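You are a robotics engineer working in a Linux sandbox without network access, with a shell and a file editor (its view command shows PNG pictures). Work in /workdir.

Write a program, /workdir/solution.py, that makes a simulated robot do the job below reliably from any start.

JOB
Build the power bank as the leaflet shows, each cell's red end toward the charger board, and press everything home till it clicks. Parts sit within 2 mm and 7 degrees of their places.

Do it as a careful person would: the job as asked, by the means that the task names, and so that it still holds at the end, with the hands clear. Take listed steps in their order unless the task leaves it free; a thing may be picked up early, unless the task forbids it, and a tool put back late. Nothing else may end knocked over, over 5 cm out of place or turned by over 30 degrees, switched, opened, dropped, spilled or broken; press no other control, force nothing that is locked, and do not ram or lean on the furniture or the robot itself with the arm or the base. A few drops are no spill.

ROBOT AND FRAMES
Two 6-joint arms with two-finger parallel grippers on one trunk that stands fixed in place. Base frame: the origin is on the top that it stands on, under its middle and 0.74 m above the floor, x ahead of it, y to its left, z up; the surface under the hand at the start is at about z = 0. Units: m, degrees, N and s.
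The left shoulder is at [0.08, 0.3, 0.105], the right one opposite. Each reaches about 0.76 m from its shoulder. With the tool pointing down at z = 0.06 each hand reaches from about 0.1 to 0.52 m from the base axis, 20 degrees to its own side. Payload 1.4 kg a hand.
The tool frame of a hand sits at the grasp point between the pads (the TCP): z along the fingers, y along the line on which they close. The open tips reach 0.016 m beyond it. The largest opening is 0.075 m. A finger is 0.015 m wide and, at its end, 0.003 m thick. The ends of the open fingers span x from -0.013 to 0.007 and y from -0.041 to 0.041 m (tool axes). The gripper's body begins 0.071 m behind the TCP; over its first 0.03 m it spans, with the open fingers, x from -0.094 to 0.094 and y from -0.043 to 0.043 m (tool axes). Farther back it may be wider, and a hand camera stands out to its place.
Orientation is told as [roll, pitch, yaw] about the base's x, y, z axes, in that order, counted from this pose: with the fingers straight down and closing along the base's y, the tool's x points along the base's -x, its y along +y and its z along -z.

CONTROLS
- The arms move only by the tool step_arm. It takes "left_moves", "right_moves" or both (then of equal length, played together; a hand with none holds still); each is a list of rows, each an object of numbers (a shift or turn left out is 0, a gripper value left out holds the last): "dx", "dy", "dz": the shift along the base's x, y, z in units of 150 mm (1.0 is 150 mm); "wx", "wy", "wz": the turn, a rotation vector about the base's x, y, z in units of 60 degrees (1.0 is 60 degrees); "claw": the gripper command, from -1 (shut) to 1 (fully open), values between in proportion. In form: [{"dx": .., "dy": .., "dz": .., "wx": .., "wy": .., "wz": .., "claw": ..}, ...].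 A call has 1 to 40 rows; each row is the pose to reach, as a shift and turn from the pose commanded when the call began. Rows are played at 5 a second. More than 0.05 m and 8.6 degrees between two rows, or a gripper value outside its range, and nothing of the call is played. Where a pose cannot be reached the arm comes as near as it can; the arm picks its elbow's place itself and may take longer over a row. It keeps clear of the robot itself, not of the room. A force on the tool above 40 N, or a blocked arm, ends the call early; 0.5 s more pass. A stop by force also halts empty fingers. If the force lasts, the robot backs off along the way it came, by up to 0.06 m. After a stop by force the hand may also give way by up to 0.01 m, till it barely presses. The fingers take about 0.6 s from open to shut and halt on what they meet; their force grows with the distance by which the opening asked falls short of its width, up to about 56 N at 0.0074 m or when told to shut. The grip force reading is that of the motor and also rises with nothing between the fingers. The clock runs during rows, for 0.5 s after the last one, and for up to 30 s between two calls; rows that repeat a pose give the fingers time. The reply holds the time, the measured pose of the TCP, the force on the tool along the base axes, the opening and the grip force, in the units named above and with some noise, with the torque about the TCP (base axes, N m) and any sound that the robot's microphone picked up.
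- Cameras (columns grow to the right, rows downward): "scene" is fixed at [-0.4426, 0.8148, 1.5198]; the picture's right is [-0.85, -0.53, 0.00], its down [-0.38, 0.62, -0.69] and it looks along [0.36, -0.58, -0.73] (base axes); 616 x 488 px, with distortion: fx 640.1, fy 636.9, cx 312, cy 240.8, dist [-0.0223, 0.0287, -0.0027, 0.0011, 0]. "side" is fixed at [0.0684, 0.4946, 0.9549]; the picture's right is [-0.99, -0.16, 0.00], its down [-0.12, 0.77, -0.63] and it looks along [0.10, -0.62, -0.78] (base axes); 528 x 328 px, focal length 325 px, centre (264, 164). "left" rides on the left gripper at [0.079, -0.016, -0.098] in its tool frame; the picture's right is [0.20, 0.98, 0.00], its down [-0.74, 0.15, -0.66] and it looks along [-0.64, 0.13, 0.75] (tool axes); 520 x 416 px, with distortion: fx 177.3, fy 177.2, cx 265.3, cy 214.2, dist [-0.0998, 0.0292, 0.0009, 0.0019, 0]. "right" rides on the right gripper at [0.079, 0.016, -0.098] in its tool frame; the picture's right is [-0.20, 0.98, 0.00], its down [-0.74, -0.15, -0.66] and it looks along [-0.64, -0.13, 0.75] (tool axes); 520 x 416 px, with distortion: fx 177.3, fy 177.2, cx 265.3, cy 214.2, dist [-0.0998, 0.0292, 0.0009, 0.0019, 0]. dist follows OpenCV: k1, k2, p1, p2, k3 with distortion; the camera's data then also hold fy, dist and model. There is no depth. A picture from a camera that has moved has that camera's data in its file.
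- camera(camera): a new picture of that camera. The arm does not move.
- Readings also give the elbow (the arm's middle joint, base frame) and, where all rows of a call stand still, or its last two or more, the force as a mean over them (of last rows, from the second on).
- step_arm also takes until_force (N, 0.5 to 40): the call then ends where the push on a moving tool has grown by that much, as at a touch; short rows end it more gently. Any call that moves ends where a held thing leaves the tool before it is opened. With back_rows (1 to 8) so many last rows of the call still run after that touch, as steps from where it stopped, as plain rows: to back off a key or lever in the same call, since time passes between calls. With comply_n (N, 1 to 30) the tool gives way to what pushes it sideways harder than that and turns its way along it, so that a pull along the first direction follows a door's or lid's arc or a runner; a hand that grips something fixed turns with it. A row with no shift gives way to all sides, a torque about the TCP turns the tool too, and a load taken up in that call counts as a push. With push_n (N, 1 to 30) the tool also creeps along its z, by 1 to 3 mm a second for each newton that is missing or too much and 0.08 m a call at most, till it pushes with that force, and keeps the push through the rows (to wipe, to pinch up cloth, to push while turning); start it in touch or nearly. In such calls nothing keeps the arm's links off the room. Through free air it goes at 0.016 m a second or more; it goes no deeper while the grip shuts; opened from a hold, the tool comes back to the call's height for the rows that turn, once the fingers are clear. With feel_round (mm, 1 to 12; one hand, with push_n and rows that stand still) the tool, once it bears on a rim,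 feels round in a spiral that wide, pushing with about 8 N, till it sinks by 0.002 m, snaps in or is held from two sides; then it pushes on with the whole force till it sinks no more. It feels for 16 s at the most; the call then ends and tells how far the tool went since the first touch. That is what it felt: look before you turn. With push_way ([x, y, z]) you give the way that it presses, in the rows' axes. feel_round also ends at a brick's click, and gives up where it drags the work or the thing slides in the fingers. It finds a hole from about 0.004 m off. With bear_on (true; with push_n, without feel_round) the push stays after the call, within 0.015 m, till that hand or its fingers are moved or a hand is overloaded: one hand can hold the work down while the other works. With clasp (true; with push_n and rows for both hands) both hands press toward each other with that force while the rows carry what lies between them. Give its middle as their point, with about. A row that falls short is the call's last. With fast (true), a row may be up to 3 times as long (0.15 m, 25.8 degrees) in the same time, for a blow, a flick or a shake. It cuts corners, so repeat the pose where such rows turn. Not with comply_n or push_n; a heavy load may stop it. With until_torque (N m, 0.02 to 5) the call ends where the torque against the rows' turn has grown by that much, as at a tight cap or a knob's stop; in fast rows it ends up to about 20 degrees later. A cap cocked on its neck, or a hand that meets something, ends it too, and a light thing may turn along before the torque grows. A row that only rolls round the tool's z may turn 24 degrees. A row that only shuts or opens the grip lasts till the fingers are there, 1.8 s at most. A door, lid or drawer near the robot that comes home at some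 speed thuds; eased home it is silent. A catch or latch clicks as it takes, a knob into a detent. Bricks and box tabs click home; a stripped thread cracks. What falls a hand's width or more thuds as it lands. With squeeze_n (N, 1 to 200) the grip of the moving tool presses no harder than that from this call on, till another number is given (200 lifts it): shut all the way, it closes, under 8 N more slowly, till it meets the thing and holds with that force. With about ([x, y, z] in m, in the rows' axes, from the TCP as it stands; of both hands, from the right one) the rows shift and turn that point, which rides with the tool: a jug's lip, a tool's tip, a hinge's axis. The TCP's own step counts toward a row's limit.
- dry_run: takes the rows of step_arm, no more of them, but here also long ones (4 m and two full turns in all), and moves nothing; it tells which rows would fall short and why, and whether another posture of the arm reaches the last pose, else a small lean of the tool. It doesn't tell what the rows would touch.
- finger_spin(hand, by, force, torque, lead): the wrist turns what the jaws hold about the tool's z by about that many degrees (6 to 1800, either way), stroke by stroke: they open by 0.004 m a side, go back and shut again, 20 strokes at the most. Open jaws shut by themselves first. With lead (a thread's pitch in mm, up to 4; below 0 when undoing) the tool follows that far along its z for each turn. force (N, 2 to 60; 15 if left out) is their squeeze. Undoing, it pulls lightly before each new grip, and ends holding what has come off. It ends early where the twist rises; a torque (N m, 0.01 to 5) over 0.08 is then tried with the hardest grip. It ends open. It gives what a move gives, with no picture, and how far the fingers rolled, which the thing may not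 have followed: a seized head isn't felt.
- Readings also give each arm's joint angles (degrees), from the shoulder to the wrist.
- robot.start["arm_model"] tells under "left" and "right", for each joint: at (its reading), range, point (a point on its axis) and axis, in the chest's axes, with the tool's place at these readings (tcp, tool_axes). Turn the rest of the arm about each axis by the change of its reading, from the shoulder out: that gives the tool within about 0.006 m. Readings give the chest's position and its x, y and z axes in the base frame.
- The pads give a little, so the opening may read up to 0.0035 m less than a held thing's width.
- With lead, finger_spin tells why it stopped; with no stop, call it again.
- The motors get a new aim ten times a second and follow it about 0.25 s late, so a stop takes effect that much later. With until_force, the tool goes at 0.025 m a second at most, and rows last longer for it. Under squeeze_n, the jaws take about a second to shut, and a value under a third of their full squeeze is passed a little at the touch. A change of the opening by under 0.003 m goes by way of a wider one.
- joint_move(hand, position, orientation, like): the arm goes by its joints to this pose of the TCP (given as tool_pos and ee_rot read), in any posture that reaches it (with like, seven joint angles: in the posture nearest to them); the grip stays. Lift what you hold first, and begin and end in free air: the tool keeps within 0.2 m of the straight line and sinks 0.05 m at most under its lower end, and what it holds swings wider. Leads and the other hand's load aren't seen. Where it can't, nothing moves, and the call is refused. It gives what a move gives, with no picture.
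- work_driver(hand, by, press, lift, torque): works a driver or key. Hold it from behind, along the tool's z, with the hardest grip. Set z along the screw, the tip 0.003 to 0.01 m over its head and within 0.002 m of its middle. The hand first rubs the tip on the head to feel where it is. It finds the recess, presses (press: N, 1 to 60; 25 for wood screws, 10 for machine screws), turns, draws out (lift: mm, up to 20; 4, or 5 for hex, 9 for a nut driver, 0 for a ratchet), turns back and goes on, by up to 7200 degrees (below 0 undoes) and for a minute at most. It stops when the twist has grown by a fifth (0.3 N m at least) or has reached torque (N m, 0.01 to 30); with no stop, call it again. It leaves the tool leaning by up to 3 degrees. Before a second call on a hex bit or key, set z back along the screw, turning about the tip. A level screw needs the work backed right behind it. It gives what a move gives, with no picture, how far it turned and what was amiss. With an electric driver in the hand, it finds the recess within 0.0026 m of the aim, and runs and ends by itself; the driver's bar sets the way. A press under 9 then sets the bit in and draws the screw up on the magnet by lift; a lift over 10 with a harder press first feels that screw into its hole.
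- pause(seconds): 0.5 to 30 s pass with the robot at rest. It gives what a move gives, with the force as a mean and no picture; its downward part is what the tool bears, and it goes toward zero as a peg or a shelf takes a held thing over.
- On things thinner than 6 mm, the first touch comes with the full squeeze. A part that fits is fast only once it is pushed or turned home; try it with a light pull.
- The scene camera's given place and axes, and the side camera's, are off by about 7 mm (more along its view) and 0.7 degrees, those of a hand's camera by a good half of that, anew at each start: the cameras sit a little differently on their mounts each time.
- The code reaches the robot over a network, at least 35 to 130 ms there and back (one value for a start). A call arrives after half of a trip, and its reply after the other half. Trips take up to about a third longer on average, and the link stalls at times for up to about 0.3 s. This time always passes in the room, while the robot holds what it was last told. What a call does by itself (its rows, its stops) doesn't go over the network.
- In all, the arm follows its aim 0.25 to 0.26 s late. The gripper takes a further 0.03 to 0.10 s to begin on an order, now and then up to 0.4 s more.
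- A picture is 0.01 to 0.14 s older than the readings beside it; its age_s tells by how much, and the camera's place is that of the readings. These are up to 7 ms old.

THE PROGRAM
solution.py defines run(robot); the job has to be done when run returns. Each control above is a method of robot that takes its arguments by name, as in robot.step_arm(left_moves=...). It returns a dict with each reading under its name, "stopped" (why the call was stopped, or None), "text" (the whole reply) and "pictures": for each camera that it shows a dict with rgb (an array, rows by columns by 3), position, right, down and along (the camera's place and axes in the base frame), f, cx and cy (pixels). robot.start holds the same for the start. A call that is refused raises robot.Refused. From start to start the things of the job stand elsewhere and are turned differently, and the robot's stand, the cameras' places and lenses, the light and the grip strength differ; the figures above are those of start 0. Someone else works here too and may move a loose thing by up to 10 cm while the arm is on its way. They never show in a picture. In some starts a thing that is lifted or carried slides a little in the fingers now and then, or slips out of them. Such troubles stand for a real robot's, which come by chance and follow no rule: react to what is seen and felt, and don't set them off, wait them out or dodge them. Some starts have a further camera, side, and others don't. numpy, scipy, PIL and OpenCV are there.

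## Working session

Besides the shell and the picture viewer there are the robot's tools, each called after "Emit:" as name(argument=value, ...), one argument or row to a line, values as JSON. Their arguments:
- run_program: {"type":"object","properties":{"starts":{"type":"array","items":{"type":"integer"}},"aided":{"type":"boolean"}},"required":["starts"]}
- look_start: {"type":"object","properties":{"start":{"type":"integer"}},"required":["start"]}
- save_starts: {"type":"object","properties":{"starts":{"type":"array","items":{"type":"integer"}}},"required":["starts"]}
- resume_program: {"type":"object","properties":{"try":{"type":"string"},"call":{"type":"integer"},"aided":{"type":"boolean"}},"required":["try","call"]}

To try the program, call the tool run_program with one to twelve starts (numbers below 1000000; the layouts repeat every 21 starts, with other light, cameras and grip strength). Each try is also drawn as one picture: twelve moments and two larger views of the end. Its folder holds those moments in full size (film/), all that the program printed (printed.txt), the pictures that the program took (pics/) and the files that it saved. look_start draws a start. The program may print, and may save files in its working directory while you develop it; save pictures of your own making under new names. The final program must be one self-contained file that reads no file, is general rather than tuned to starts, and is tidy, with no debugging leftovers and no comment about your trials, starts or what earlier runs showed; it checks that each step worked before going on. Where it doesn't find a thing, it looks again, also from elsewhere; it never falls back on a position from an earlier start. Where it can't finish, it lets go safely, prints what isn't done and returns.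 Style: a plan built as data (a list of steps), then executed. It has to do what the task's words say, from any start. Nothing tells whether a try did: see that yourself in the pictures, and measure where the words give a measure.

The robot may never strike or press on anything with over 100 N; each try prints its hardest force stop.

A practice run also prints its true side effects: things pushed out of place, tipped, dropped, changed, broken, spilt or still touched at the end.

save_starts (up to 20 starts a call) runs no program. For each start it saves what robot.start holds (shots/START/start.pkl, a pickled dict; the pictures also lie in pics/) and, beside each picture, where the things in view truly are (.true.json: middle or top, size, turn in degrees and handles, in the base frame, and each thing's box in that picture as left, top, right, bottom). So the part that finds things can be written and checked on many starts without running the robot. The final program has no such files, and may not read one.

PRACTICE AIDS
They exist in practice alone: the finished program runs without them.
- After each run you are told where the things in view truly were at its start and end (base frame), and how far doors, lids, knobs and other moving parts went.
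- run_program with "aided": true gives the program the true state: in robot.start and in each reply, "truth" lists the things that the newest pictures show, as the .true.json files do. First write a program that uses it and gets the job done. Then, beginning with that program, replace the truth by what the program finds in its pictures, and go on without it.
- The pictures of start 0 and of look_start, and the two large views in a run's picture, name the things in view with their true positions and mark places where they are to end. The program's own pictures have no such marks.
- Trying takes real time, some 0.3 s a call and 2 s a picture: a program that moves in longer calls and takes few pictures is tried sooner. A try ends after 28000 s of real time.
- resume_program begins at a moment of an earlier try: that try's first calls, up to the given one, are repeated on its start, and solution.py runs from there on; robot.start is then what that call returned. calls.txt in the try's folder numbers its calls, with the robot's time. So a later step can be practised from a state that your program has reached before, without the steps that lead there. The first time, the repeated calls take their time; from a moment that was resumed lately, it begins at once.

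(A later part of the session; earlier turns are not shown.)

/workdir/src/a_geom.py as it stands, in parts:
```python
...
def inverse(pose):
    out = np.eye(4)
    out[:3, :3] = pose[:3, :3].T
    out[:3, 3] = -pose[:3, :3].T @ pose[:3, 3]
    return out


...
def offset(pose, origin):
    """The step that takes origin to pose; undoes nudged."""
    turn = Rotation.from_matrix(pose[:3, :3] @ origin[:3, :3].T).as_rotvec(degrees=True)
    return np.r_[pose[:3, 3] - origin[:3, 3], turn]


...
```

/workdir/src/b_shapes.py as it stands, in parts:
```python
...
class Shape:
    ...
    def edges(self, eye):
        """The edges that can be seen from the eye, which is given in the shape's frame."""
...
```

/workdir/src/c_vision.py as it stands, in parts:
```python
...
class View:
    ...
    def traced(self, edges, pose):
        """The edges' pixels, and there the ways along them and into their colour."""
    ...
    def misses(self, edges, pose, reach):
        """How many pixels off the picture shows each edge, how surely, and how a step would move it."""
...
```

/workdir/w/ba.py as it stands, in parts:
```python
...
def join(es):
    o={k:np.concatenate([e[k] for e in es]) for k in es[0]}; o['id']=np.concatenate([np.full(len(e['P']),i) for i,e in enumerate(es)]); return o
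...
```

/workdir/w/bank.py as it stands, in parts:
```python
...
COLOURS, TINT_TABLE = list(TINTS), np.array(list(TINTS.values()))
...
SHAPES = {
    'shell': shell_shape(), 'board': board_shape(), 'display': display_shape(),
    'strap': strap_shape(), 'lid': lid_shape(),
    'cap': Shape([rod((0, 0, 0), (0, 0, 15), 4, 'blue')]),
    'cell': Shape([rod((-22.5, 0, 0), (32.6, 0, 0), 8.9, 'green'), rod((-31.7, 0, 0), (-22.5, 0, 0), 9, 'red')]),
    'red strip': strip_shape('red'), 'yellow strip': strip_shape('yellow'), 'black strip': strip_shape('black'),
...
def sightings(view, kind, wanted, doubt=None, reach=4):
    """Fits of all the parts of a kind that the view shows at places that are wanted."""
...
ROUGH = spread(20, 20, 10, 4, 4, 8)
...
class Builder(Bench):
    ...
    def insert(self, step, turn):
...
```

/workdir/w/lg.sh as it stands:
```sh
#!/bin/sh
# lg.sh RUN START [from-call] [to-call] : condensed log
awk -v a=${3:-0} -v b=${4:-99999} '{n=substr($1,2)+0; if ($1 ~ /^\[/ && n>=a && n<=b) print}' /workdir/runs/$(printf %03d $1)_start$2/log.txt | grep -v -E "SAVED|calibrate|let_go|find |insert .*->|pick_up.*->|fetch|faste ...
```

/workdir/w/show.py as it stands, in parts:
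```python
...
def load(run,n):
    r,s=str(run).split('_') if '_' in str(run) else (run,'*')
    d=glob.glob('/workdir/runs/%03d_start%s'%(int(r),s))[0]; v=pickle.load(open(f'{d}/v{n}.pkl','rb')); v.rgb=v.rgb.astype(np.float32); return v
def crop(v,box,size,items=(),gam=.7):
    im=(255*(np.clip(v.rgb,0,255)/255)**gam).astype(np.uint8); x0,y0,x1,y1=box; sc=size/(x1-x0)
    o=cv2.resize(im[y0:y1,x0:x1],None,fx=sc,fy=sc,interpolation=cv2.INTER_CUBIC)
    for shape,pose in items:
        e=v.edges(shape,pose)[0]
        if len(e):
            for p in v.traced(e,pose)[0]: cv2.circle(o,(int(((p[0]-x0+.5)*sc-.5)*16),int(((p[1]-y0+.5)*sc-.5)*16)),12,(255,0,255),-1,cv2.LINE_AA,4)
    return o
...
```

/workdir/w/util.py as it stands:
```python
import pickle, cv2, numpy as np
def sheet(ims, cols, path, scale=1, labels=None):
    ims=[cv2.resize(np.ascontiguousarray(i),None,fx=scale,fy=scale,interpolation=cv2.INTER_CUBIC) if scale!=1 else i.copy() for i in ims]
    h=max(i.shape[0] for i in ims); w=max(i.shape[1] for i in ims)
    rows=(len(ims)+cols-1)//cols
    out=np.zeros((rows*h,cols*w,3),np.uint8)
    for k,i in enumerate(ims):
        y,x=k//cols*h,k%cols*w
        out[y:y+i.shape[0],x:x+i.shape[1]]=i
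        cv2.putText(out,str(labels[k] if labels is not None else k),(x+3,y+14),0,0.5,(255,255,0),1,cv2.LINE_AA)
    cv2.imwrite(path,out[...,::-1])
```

```bash
cd /workdir && cat w/lay.py; cat w/dev.py | head -40; ls runs/035_start0 | tr '\n' ' ' | cut -c1-900
```

```text
from dev import *
import json,glob
def layout(n):
    T={}
    for m in (n,n+21):
      for f in glob.glob(f'/workdir/shots/{m}/pics/*.true.json'):
        for t in json.load(open(f))['things']: T[(t['name'],round(t['centre'][0],2),round(t['centre'][1],2))]=t
      if T: break
    return list(T.values())
if __name__=='__main__':
  for n in range(21):
    s=pickle.load(open(f'shots/{n}/start.pkl','rb')); T=layout(n)
    def f(key): return ' '.join('(%d,%d,%d%s)'%(1000*t['centre'][0],1000*t['centre'][1],t['yaw'],'' if key in('shell','lid','charger') else ' z%d'%(1000*t['foot_top_z'][0])) for t in T if key in t['name'])
    far=max([t for t in T if 'green cell' in t['name']],key=lambda t:np.hypot(t['centre'][0]-.06,t['centre'][1]+.3))
    print(n,len(T),'L',np.round(s['left_tool_pos'],2),'sh',f('shell'),'lid',f('bank lid'),'bd',f('charger'),'blk',f('black contact'),'cap',f('button cap'),'dis',f('display'),'str',f('strap'),'far',np.round(far['centre'][:2],2))
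import sys; sys.path.insert(0,'/workdir/w')
import pickle, time
from bank import *
from util import sheet
np.set_printoptions(precision=2,suppress=True,linewidth=170)
def camT(p): return from_axes(1000*np.array(p['position']),p['right'],p['down'],p['along'])
class FakeRobot:
    def __init__(s,start): s.start=start
def old_views(run):
    D=pickle.load(open(f'/workdir/runs/{run}/log.pkl','rb')); arm=Arm(FakeRobot(D['start']))
    given=inverse(arm.reading@TIP)@camT(D['start']['pictures']['right']); V=[]
    for l in D['log']:
        if l['name']=='side': continue
        arm.read(l['r']); p=l['pic']; hand=camT(p)@inverse(given); q=arm.told.solve(hand,arm.joints)
        v=View(p['rgb'].astype(np.float32),Lens(p),q,hand,given,arm.opening); v.name=l['name']; v.truth=l['truth']; V.append(v)
    return arm,given,V
def draw(v,items,sc=3,pad=15,others=(),whole=False,gam=0.7):
    uv=[];
    for shape,pose in items:
        e=shape if isinstance(shape,Edges) else v.edges(shape,pose,[o for o in others if o[1] is not pose])[0]
        if len(e): uv.append(v.traced(e,pose)[0])
    im=(255*(np.clip(v.rgb,0,255)/255)**gam).astype(np.uint8)
    if not uv: return im
    q=np.vstack(uv); x0,y0=np.maximum(q.min(0)-pad,0).astype(int); x1,y1=(q.max(0)+pad).astype(int)
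    if whole: x0,y0,x1,y1=0,0,520,340
    if sc<0: sc=-sc/max(min(x1,520)-x0,min(y1,416)-y0)
    o=cv2.resize(im[y0:y1,x0:x1],None,fx=sc,fy=sc,interpolation=cv2.INTER_CUBIC)
    for p in q: cv2.circle(o,(int(((p[0]-x0+.5)*sc-.5)*16),int(((p[1]-y0+.5)*sc-.5)*16)),14,(255,0,255),-1,cv2.LINE_AA,4)
    return o
def prep(run,fing):
    arm,given,V=old_views(run); g=np.mean([v.rgb[375:410,260:330].mean((0,1)) for v in V[8:14]],0); g=(g.mean()/g).astype(np.float32)
    for v in V: v.rgb=v.rgb*g
    m=find_mount([V[k] for k in fing],given)
    for v in V: v.mount=m
    return arm,m,V
def truth_pose(t): return frame((1000*t['centre'][0],1000*t['centre'][1],1000*t['foot_top_z'][0]),(0,0,t['yaw']))
def find_shell(v):
    S=SHAPES['shell']; best=None
    for c,l,w,a in v.patches('white',15):
        if 120<l<250 and 50<w<125:
calls.txt film film.png log.txt pics printed.txt solution.py v102.pkl v105.pkl v108.pkl v111.pkl v114.pkl v117.pkl v12.pkl v120.pkl v123.pkl v126.pkl v129.pkl v132.pkl v135.pkl v138.pkl v141.pkl v144.pkl v147.pkl v15.pkl v150.pkl v153.pkl v156.pkl v159.pkl v162.pkl v165.pkl v18.pkl v21.pkl v24.pkl v27.pkl v3.pkl v30.pkl v33.pkl v36.pkl v39.pkl v42.pkl v45.pkl v48.pkl v51.pkl v54.pkl v57.pkl v6.pkl v60.pkl v63.pkl v66.pkl v69.pkl v72.pkl v75.pkl v78.pkl v81.pkl v84.pkl v87.pkl v9.pkl v90.pkl v93.pkl v96.pkl v99.pkl 
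```

```bash
cd /workdir && python - <<'E'
import sys; sys.path.insert(0,'w')
from show import *
ims=[]
for run,ns in (('35_0',(18,45)),('35_6',(15,21))):
    for n in ns:
        v=load(run,n); fs=[f for k,f in v.fits if k=='shell']; f=max(fs,key=lambda f:f.support)
        e,_=v.edges(SHAPES['shell'],f.pose); m,s,_,c=v.misses(e,f.pose,2); px=v.traced(e,f.pose)[0]
        x0,y0=np.maximum(px.min(0)-12,0).astype(int); x1,y1=(px.max(0)+12).astype(int)
        sc=700/max(x1-x0,y1-y0); im=(255*(np.clip(v.rgb,0,255)/255)**1.0).astype(np.uint8)
        o=cv2.resize(im[y0:y1,x0:x1],None,fx=sc,fy=sc,interpolation=cv2.INTER_CUBIC)
        for p,mm,ss in zip(px,m,s):
            col=(0,255,0) if abs(mm)<.9 and ss>.3 else (255,0,0) if ss<=.3 else (0,0,255)
            cv2.circle(o,(int((p[0]-x0+.5)*sc),int((p[1]-y0+.5)*sc)),2,col,-1)
        ims.append(o); print(run,n,f.support)
sheet(ims,2,'w/a.png')
E
```

```text
35_0 18 0.7934508816120907
35_0 45 0.7944162436548223
35_6 15 0.783641160949868
35_6 21 0.745
```

View /workdir/w/a.png

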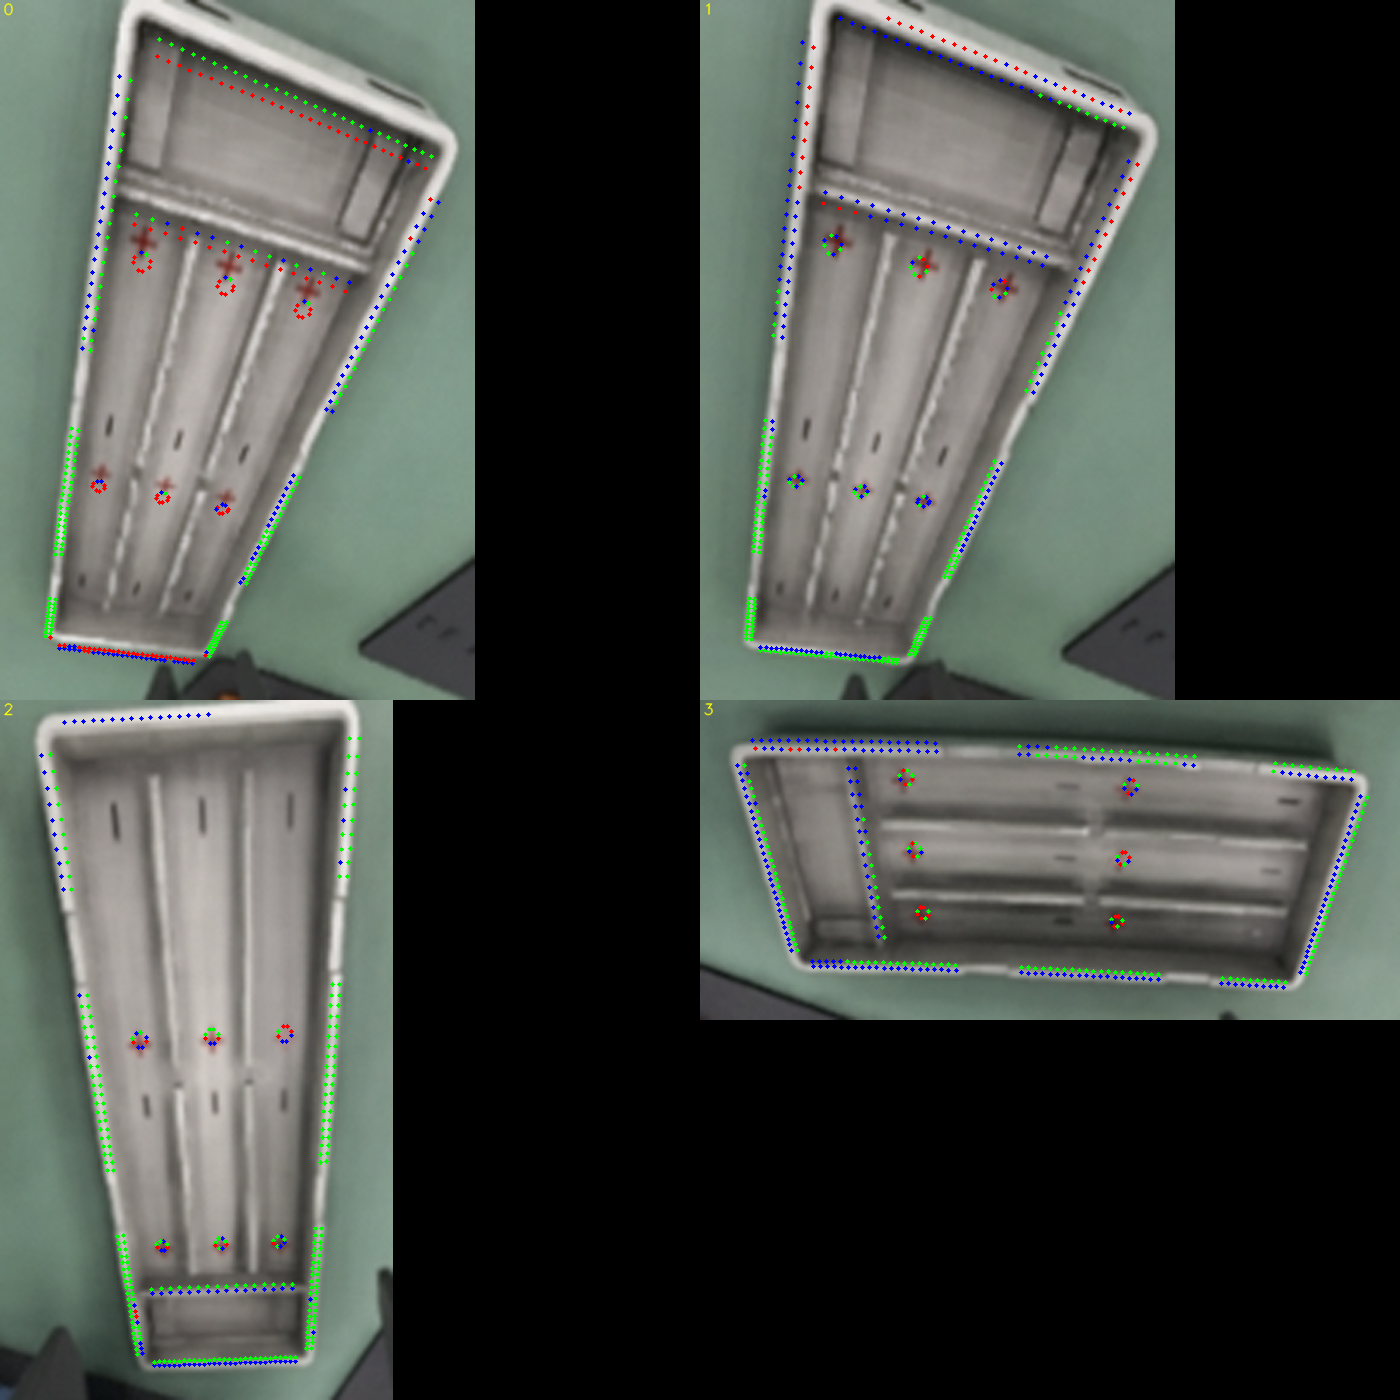

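```bash
cd /workdir && python - <<'E'
import sys; sys.path.insert(0,'w')
from show import *
import bank
ims=[]
for run,ns in (('35_0',(18,45)),('35_6',(15,21)),('35_7',(15,21)),('35_10',(15,21)),('35_13',(15,21))):
    for n in ns:
        v=load(run,n); fs=[f for k,f in v.fits if k=='shell']
        fs=sightings(v,'shell',lambda s:True,ROUGH,6)
        if not fs: print(run,n,'none'); continue
        f=fs[0]
        e,_=v.edges(SHAPES['shell'],f.pose); m,s,_,c=v.misses(e,f.pose,2); px=v.traced(e,f.pose)[0]
        out=[]
        for name,sel in (('plus',c==COLOURS.index('plus')),('part',np.abs(e.points[:,2]-15.8)<.1),('outer',(e.points[:,2]==24)&((np.abs(e.points[:,0])==89)|(np.abs(e.points[:,1])==34))),('inner',(e.points[:,2]==24)&((np.abs(e.points[:,0])==87)|(np.abs(e.points[:,1])==32)))):
            out.append('%s n%d miss %.2f sd %.2f sure %.2f'%(name,sel.sum(),np.median(m[sel]),np.std(m[sel]),np.mean(s[sel]>.3)))
        print(run,n,'%.2f'%f.support,' | '.join(out))
E
```

```text
35_0 18 0.79 plus n48 miss -1.00 sd 0.27 sure 1.00 | part n32 miss 0.12 sd 0.40 sure 1.00 | outer n157 miss -0.52 sd 0.26 sure 0.99 | inner n160 miss -0.44 sd 0.24 sure 1.00
35_0 45 0.80 plus n48 miss -0.95 sd 0.27 sure 1.00 | part n32 miss 0.12 sd 0.41 sure 1.00 | outer n155 miss -0.55 sd 0.27 sure 0.99 | inner n159 miss -0.42 sd 0.25 sure 1.00
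35_6 15 0.78 plus n48 miss -1.04 sd 0.24 sure 0.98 | part n32 miss -0.36 sd 0.17 sure 1.00 | outer n138 miss -0.58 sd 0.18 sure 1.00 | inner n160 miss -0.52 sd 0.33 sure 0.99
35_6 21 0.75 plus n48 miss -1.03 sd 0.29 sure 0.96 | part n32 miss -0.18 sd 0.15 sure 1.00 | outer n160 miss -0.49 sd 0.13 sure 1.00 | inner n160 miss -0.49 sd 0.27 sure 1.00
35_7 15 0.99 plus n48 miss -1.02 sd 0.29 sure 0.98 | part n32 miss 0.06 sd 0.23 sure 1.00 | outer n156 miss -0.36 sd 0.22 sure 1.00 | inner n156 miss -0.39 sd 0.25 sure 1.00
35_7 21 0.94 plus n48 miss -0.98 sd 0.30 sure 1.00 | part n32 miss 0.06 sd 0.41 sure 1.00 | outer n147 miss -0.36 sd 0.27 sure 1.00 | inner n151 miss -0.38 sd 0.45 sure 1.00
35_10 15 0.80 plus n48 miss -1.05 sd 0.26 sure 1.00 | part n32 miss -0.12 sd 0.19 sure 1.00 | outer n160 miss -0.52 sd 0.23 sure 1.00 | inner n160 miss -0.46 sd 0.20 sure 1.00
35_10 21 0.77 plus n48 miss -1.05 sd 0.21 sure 1.00 | part n32 miss -0.23 sd 0.29 sure 1.00 | outer n156 miss -0.59 sd 0.21 sure 1.00 | inner n160 miss -0.56 sd 0.48 sure 1.00
35_13 15 0.80 plus n48 miss -1.06 sd 0.29 sure 1.00 | part n32 miss -0.15 sd 0.21 sure 1.00 | outer n160 miss -0.62 sd 0.23 sure 0.99 | inner n160 miss -0.57 sd 0.20 sure 1.00
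35_13 21 0.77 plus n48 miss -1.15 sd 0.26 sure 1.00 | part n32 miss -0.41 sd 0.28 sure 1.00 | outer n146 miss -0.70 sd 0.24 sure 1.00 | inner n150 miss -0.69 sd 0.33 sure 1.00
```

```bash
cd /workdir && sh w/lg.sh 35 2 985 1035 | cut -c1-200; python - <<'E'
import sys; sys.path.insert(0,'w')
from show import *
ims=[]
for run,ns in (('35_2',(1002,1005,1008,1020)),('35_15',(1068,1074))):
    for n in ns:
        try: v=load(run,n)
        except Exception as e: print(run,n,'no'); continue
        last={}
        for k,f in v.fits:
            if k not in last or f.support>=last[k].support: last[k]=f
        ims.append(crop(v,(0,0,520,416),640,[(SHAPES[k],f.pose) for k,f in last.items()],1))
sheet(ims,2,'w/a.png')
E
```

```text
986 sight_loose v986 Fit(P(357.2,-283.6,17.4 h-91.1 t0.1) s1.00 v0.97) 
986 locate Fit(P(357.5,-283.8,17.1 h-91.1 t0.0) s1.00 v0.97) EST (21.9,117.6,20.1) y-2 t0 TRUE (24.1,117.2,19.0) y-3 t0 foot16
987 choose lid Pick(P(-0.0,0.0,2.0 h-0.0 t0.0) y180 w68 o75 c1.4)) 
993 close_in Fit(P(358.5,-284.8,17.3 h-91.2 t0.1) s1.00 v0.62)
995 grip 0 15 67.4
999 sight_held v999 True s1.00 v0.51) held P(0.5,0.1,2.6 h0.0 t0.6) EST (1.6,48.4,42.2) y-0 t0 TRUE (2.7,47.9,41.0) y0 t0 foot38
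1002 sight_held v1002 True s0.96 v0.51) held P(0.6,0.1,2.5 h0.0 t0.8) EST (-1.0,-40.7,42.7) y0 t1 TRUE (-1.4,-41.0,42.0) y0 t1 foot38
1002 sight_shell v1002 -> False Fit(P(239.5,-264.2,0.8 h-88.6 t0.1) s0.98 v0.24)
1005 find_shell 
1008 sight_held v1008 True s0.98 v0.51) held P(0.6,0.1,2.4 h0.1 t0.7) EST (0.2,-43.7,43.5) y-0 t0 TRUE (1.5,-44.1,43.0) y-1 t0 foot40
1008 sight_shell v1008 -> False Fit(P(239.9,-264.0,0.4 h-88.3 t0.3) s0.92 v0.25)
1011 find_shell 
1014 sight_held v1014 True s0.99 v0.51) held P(0.6,0.1,2.3 h0.1 t0.7) EST (0.6,-43.0,43.4) y-1 t0 TRUE (2.5,-44.1,43.0) y-1 t1 foot39
1014 sight_shell v1014 -> False Fit(P(240.0,-263.8,0.4 h-88.5 t0.1) s0.88 v0.24)
1017 find_shell 
1017 MISHAP the shell is not seen from over the seat
1018 !! stopped in row 7 (right hand): the held thing left the tool; the commanded pose is now the measured one ['stopped in row 7 (right hand): the held thing left the t
1018 recover 
1021 sight_held v1021 False s0.07 v0.54) held P(0.6,0.1,2.3 h0.1 t0.7) EST (0.2,45.2,42.3) y-0 t1 TRUE (-16.1,26.6,24.0) y-80 t0 foot21
1021 MISHAP the lid is not where it was gripped
1022 recover 
1025 sight_loose v1025 None 
1028 sight_loose v1028 None 
1031 sight_loose v1031 None 
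1031 locate None 
35_2 1020 no
```

View /workdir/w/a.png

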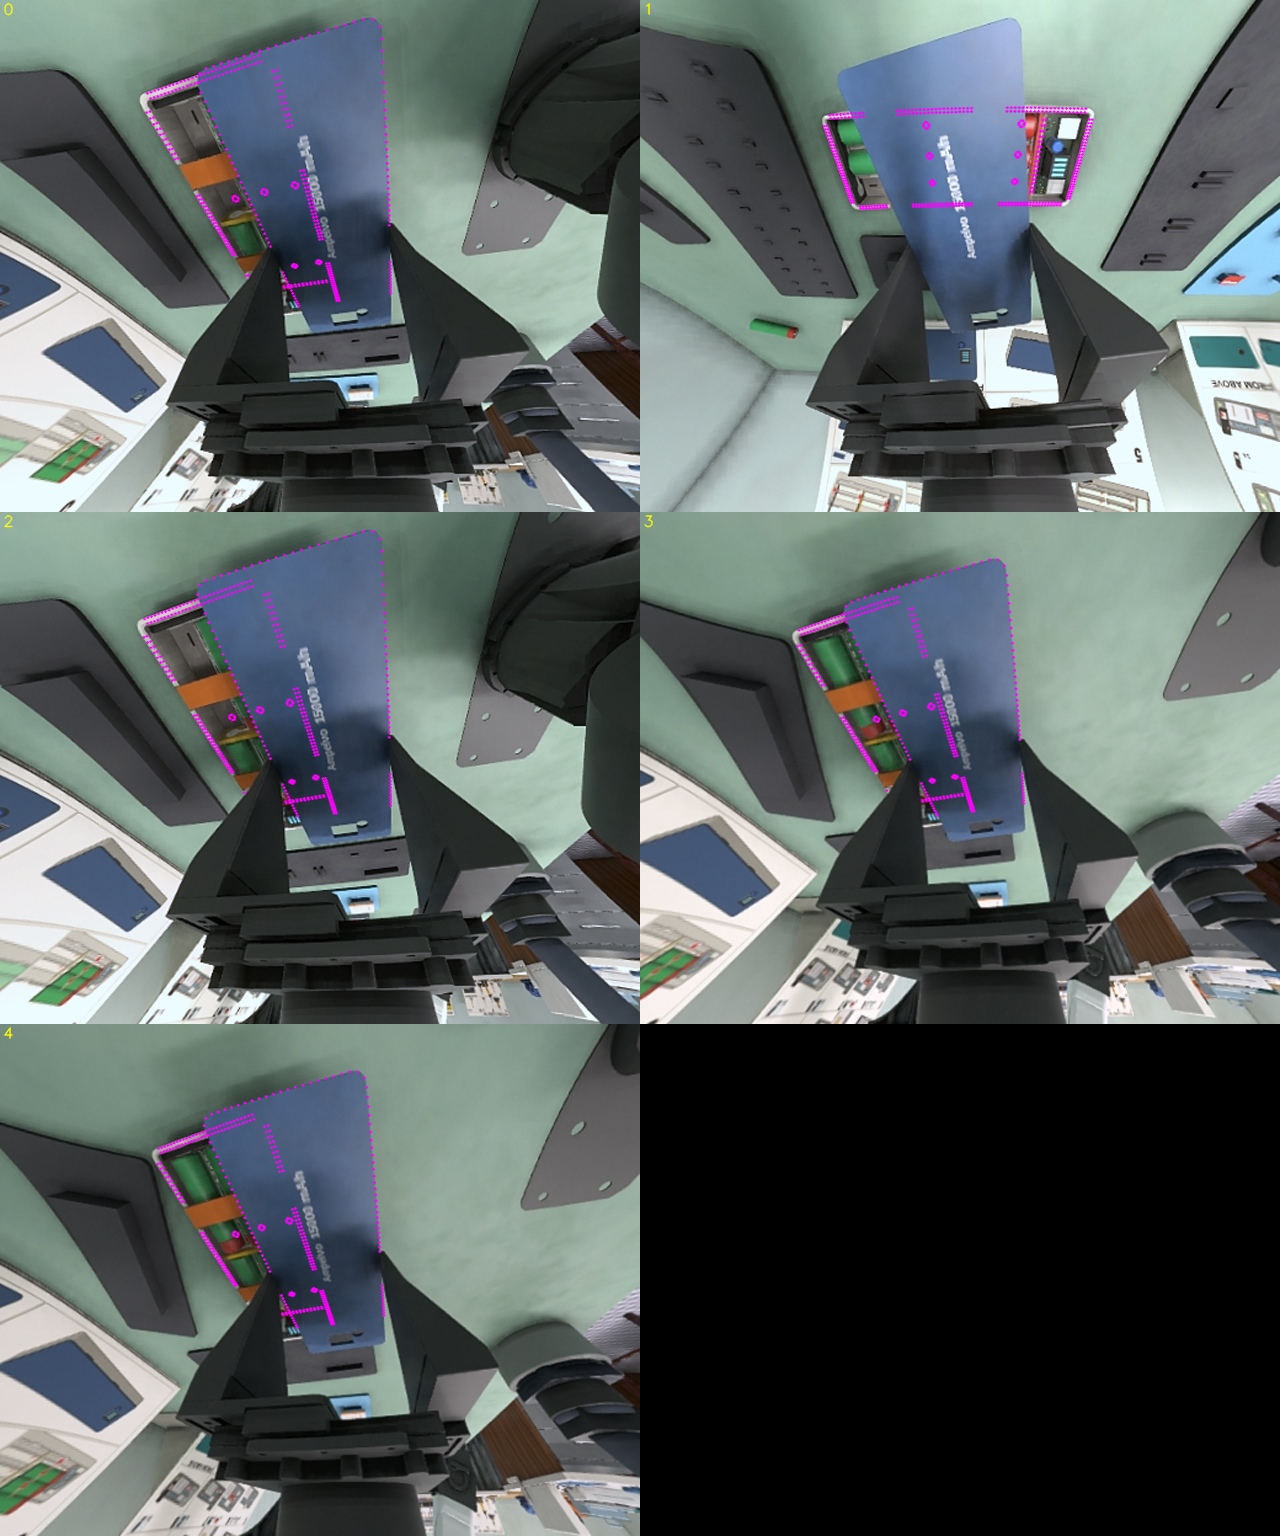

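```bash
cd /workdir && sh w/lg.sh 35 13 120 165; echo ......; sh w/lg.sh 35 13 555 660
```

```text
122 close_in Fit(P(274.4,-64.2,5.6 h31.9 t0.1) s0.94 v1.00)
125 grip 0 15 6.8
129 sight_held v129 True s0.86 v0.39) held P(-4.4,-0.3,12.9 h179.9 t27.6) EST (-70.8,-9.4,44.7) y105 t27 TRUE (-70.8,-9.2,51.0) y140 t0 foot43
132 sight_held v132 True s0.79 v0.39) held P(-4.5,-0.3,12.8 h179.9 t27.5) EST (-68.4,-11.0,29.9) y105 t0 TRUE (-68.8,-9.2,34.0) y143 t28 foot25
134 sight_held v134 True s0.86 v0.39) held P(-4.6,-0.4,12.8 h179.9 t27.5) EST (-68.6,-12.3,22.1) y105 t0 TRUE (-68.8,-9.2,27.0) y143 t28 foot18
135 grip 11 10.8
144 push 6.50 err [ 1.62 0.18 -3.2] F [ 0.1 -0.3 0.3]
145 push 8 err [ 1.86 0.39 -4.48] F [ 0. 0.7 -0.1]
146 push 9.50 err [ 2.27 0.29 -6.17] F [0.7 0.4 0.5]
148 press button cap (0 0 15) 1 -> False 
151 find_shell 
154 sight_loose v154 None 
157 sight_loose v157 None 
160 sight_loose v160 None 
160 locate None 
160 examine button cap 
......
555 sight_loose v555 Fit(P(389.6,-108.7,9.0 h177.0 t0.6) s0.88 v1.00) 
555 locate Fit(P(392.2,-110.9,5.8 h176.9 t0.2) s0.88 v1.00) EST (-215.4,102.7,13.7) y-92 t0 TRUE (-215.8,101.2,14.0) y88 t0 foot5
556 choose black strip Pick(P(-0.0,-0.0,14.5 h90.0 t0.0) y270 w3 o15 c1.0)) 
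561 close_in Fit(P(392.2,-110.9,5.8 h176.9 t0.2) s0.00 v0.00)
563 grip 4.30 15 4.7
564 grip 0 15 3.3
565 glide P(392.3,-110.9,32.3 h-93.1 t0.2) err [-1. -0.02 -2.36] F [ 0. -0.4 0.1]
568 sight_held v568 True s0.90 v0.48) held P(2.4,-1.3,14.0 h90.8 t4.0) EST (84.4,1.0,51.0) y180 t4 TRUE (83.0,3.4,49.0) y1 t1 foot40
571 sight_held v571 True s0.84 v0.52) held P(2.5,-1.4,14.0 h90.9 t4.2) EST (84.1,-0.4,37.1) y180 t1 TRUE (83.0,1.4,34.0) y1 t3 foot24
574 sight_held v574 True s0.92 v0.48) held P(2.3,-1.5,13.9 h91.1 t4.2) EST (83.7,0.6,36.8) y180 t0 TRUE (82.0,2.4,34.0) y1 t4 foot24
577 sight_held v577 True s0.79 v0.51) held P(2.2,-1.5,13.8 h91.3 t4.2) EST (82.9,0.0,36.9) y180 t0 TRUE (82.0,2.4,33.0) y2 t3 foot23
580 sight_held v580 True s0.95 v0.48) held P(2.3,-1.5,13.9 h91.3 t4.3) EST (84.5,0.5,36.5) y180 t0 TRUE (83.0,2.4,34.0) y2 t4 foot24
581 glide P(287.2,-407.4,34.5 h-179.5 t4.3) err [ 1.33 -0.94 3.7] F [ 0.5 -1. 3. ]
582 glide P(287.2,-407.4,34.5 h-179.5 t4.3) err [ 1.35 -0.33 3.11] F [ 0.2 -0.9 2.4]
582 lower -> False 
582 MISHAP the black strip does not go in
583 recover 
586 sight_held v586 True s0.92 v0.48) held P(2.1,-1.4,13.9 h91.2 t4.3) EST (83.8,-1.1,49.7) y-180 t0 TRUE (83.0,-1.0,47.0) y1 t6 foot36
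589 sight_held v589 True s0.88 v0.51) held P(2.2,-1.5,14.0 h91.2 t4.3) EST (84.5,0.5,35.9) y180 t0 TRUE (83.0,1.0,33.0) y1 t6 foot22
592 sight_held v592 True s0.92 v0.48) held P(2.1,-1.5,14.0 h91.3 t4.3) EST (83.7,-0.3,36.9) y180 t0 TRUE (82.0,0.0,34.0) y1 t6 foot23
595 sight_held v595 True s0.87 v0.48) held P(2.1,-1.5,14.0 h91.4 t4.4) EST (84.2,-0.4,36.1) y180 t0 TRUE (83.0,0.0,33.0) y1 t6 foot21
596 glide P(287.4,-407.3,34.3 h-179.2 t4.4) err [ 1.51 -0.67 2.64] F [-0.3 -0.3 1.1]
597 glide P(287.3,-407.3,27.0 h-179.2 t4.5) err [ 2.37 -0.87 6.15] F [ 0.7 -0.6 3.3]
598 glide P(287.3,-407.3,27.0 h-179.2 t4.5) err [ 2.19 -1.19 5.87] F [-1.5 0.7 3.7]
598 lower -> False 
598 MISHAP the black strip does not go in
599 recover 
602 sight_held v602 True s0.89 v0.45) held P(1.4,-1.5,13.8 h91.5 t4.8) EST (84.8,2.1,51.1) y-180 t1 TRUE (85.0,2.0,49.0) y1 t13 foot34
605 sight_held v605 True s0.81 v0.45) held P(1.3,-1.7,13.6 h91.5 t4.8) EST (84.4,-0.3,36.2) y180 t0 TRUE (83.0,1.0,34.0) y2 t12 foot19
607 glide P(288.1,-406.5,26.9 h-178.5 t4.9) err [ 1.17 -0.5 5.89] F [ 0.2 -0.7 3.1]
608 glide P(288.1,-406.5,26.9 h-178.5 t4.9) err [ 1.47 0. 5.8] F [ 0.7 -0.9 4.6]
608 lower -> False 
608 MISHAP the black strip does not go in
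610 recover 
613 sight_held v613 True s0.97 v0.46) held P(1.1,-1.5,14.0 h91.6 t5.4) EST (84.1,-1.0,50.4) y-180 t2 TRUE (82.0,0.0,48.0) y2 t13 foot33
616 sight_held v616 True s0.76 v0.45) held P(1.0,-1.8,13.9 h91.3 t5.6) EST (84.3,-0.5,36.7) y-180 t0 TRUE (83.0,1.0,34.0) y2 t12 foot20
619 sight_held v619 True s0.90 v0.49) held P(1.1,-1.7,14.0 h91.3 t5.9) EST (82.9,-1.0,36.1) y180 t0 TRUE (81.0,-1.0,34.0) y2 t13 foot19
622 sight_held v622 True s0.89 v0.45) held P(-1.8,-1.7,12.3 h91.5 t10.5) EST (84.5,-0.2,37.8) y180 t12 TRUE (83.0,0.0,34.0) y1 t12 foot20
624 sight_held v624 True s0.92 v0.45) held P(-1.5,-1.5,12.5 h91.3 t10.8) EST (83.8,-0.6,36.8) y-180 t0 TRUE (82.0,1.0,33.0) y1 t5 foot24
627 sight_held v627 True s0.97 v0.45) held P(-1.1,-1.6,12.8 h91.2 t11.0) EST (84.1,-1.5,36.7) y-180 t1 TRUE (82.0,-1.0,33.0) y0 t5 foot25
630 sight_held v630 True s0.94 v0.38) held P(-0.9,-2.4,12.7 h90.5 t11.1) EST (84.6,-0.5,24.9) y-179 t0 TRUE (80.0,0.0,21.0) y0 t6 foot12
631 grip 7.00 6.1
637 push 8 err [ 1.54 0.55 -6.51] F [0.7 0.4 1.6]
639 press black strip (0 12 17) 2 -> False 
642 find_shell 
645 sight_loose v645 Fit(P(291.5,-399.1,-0.6 h-65.1 t29.4) s0.89 v0.52) 
648 sight_loose v648 None 
651 sight_loose v651 None 
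654 sight_loose v654 None 
657 sight_loose v657 None 
657 locate Fit(P(291.5,-399.1,-0.6 h-65.1 t29.4) s0.89 v0.52) EST (78.3,2.5,5.6) y25 t29 TRUE (69.0,-1.0,15.0) y1 t90 foot13
657 examine black strip 
660 sight_loose v660 Fit(P(295.8,-390.0,0.9 h-29.4 t65.6) s0.85 v0.44) 
```

```bash
cd /workdir && python - <<'E'
import sys; sys.path.insert(0,'w')
from show import *
ims=[]
for run,ns in (('35_13',(129,568,574)),):
    for n in ns:
        v=load(run,n)
        fs=[(k,f) for k,f in v.fits if k!='shell']
        print(n,[(k,round(f.support,2),offset(inverse(v.hand)@f.pose,inverse(v.hand)@fs[0][1].pose).round(1)) for k,f in fs], (inverse(v.hand)@fs[0][1].pose)[:3,3])
        box=(190,110,310,230)
        ims.append(crop(v,box,450,[],.8)); ims.append(crop(v,box,450,[(SHAPES[fs[0][0]],fs[0][1].pose)],.8)); k,f=max(fs,key=lambda x:x[1].support); ims.append(crop(v,box,450,[(SHAPES[k],f.pose)],.8))
sheet(ims,3,'w/a.png')
E
```

```text
129 [('cap', np.float64(0.7), array([0., 0., 0., 0., 0., 0.])), ('cap', np.float64(0.87), array([ -3.3,  -0.3,   4.4,   0.3, -27.3,  -0. ])), ('cap', np.float64(0.86), array([ -3.7,  -0.1,   4.7,   0.1, -29.5,  -0.1])), ('cap', np.float64(0.86), array([ -3.7,  -0.1,   4.8,   0.1, -29.5,  -0.1]))] [-1.16 -0.03  8.53]
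568 [('black strip', np.float64(0.9), array([0., 0., 0., 0., 0., 0.])), ('black strip', np.float64(0.9), array([ 1.4,  0.2, -1.8,  0.7,  2.3,  0.5])), ('black strip', np.float64(0.9), array([ 1.4,  0.2, -1.9,  0.7,  2.4,  0.5])), ('black strip', np.float64(0.9), array([ 1.4,  0.2, -1.8,  0.7,  2.5,  0.5]))] [ 1.05 -1.5  15.82]
574 [('black strip', np.float64(0.92), array([0., 0., 0., 0., 0., 0.]))] [ 2.34 -1.46 13.93]
```

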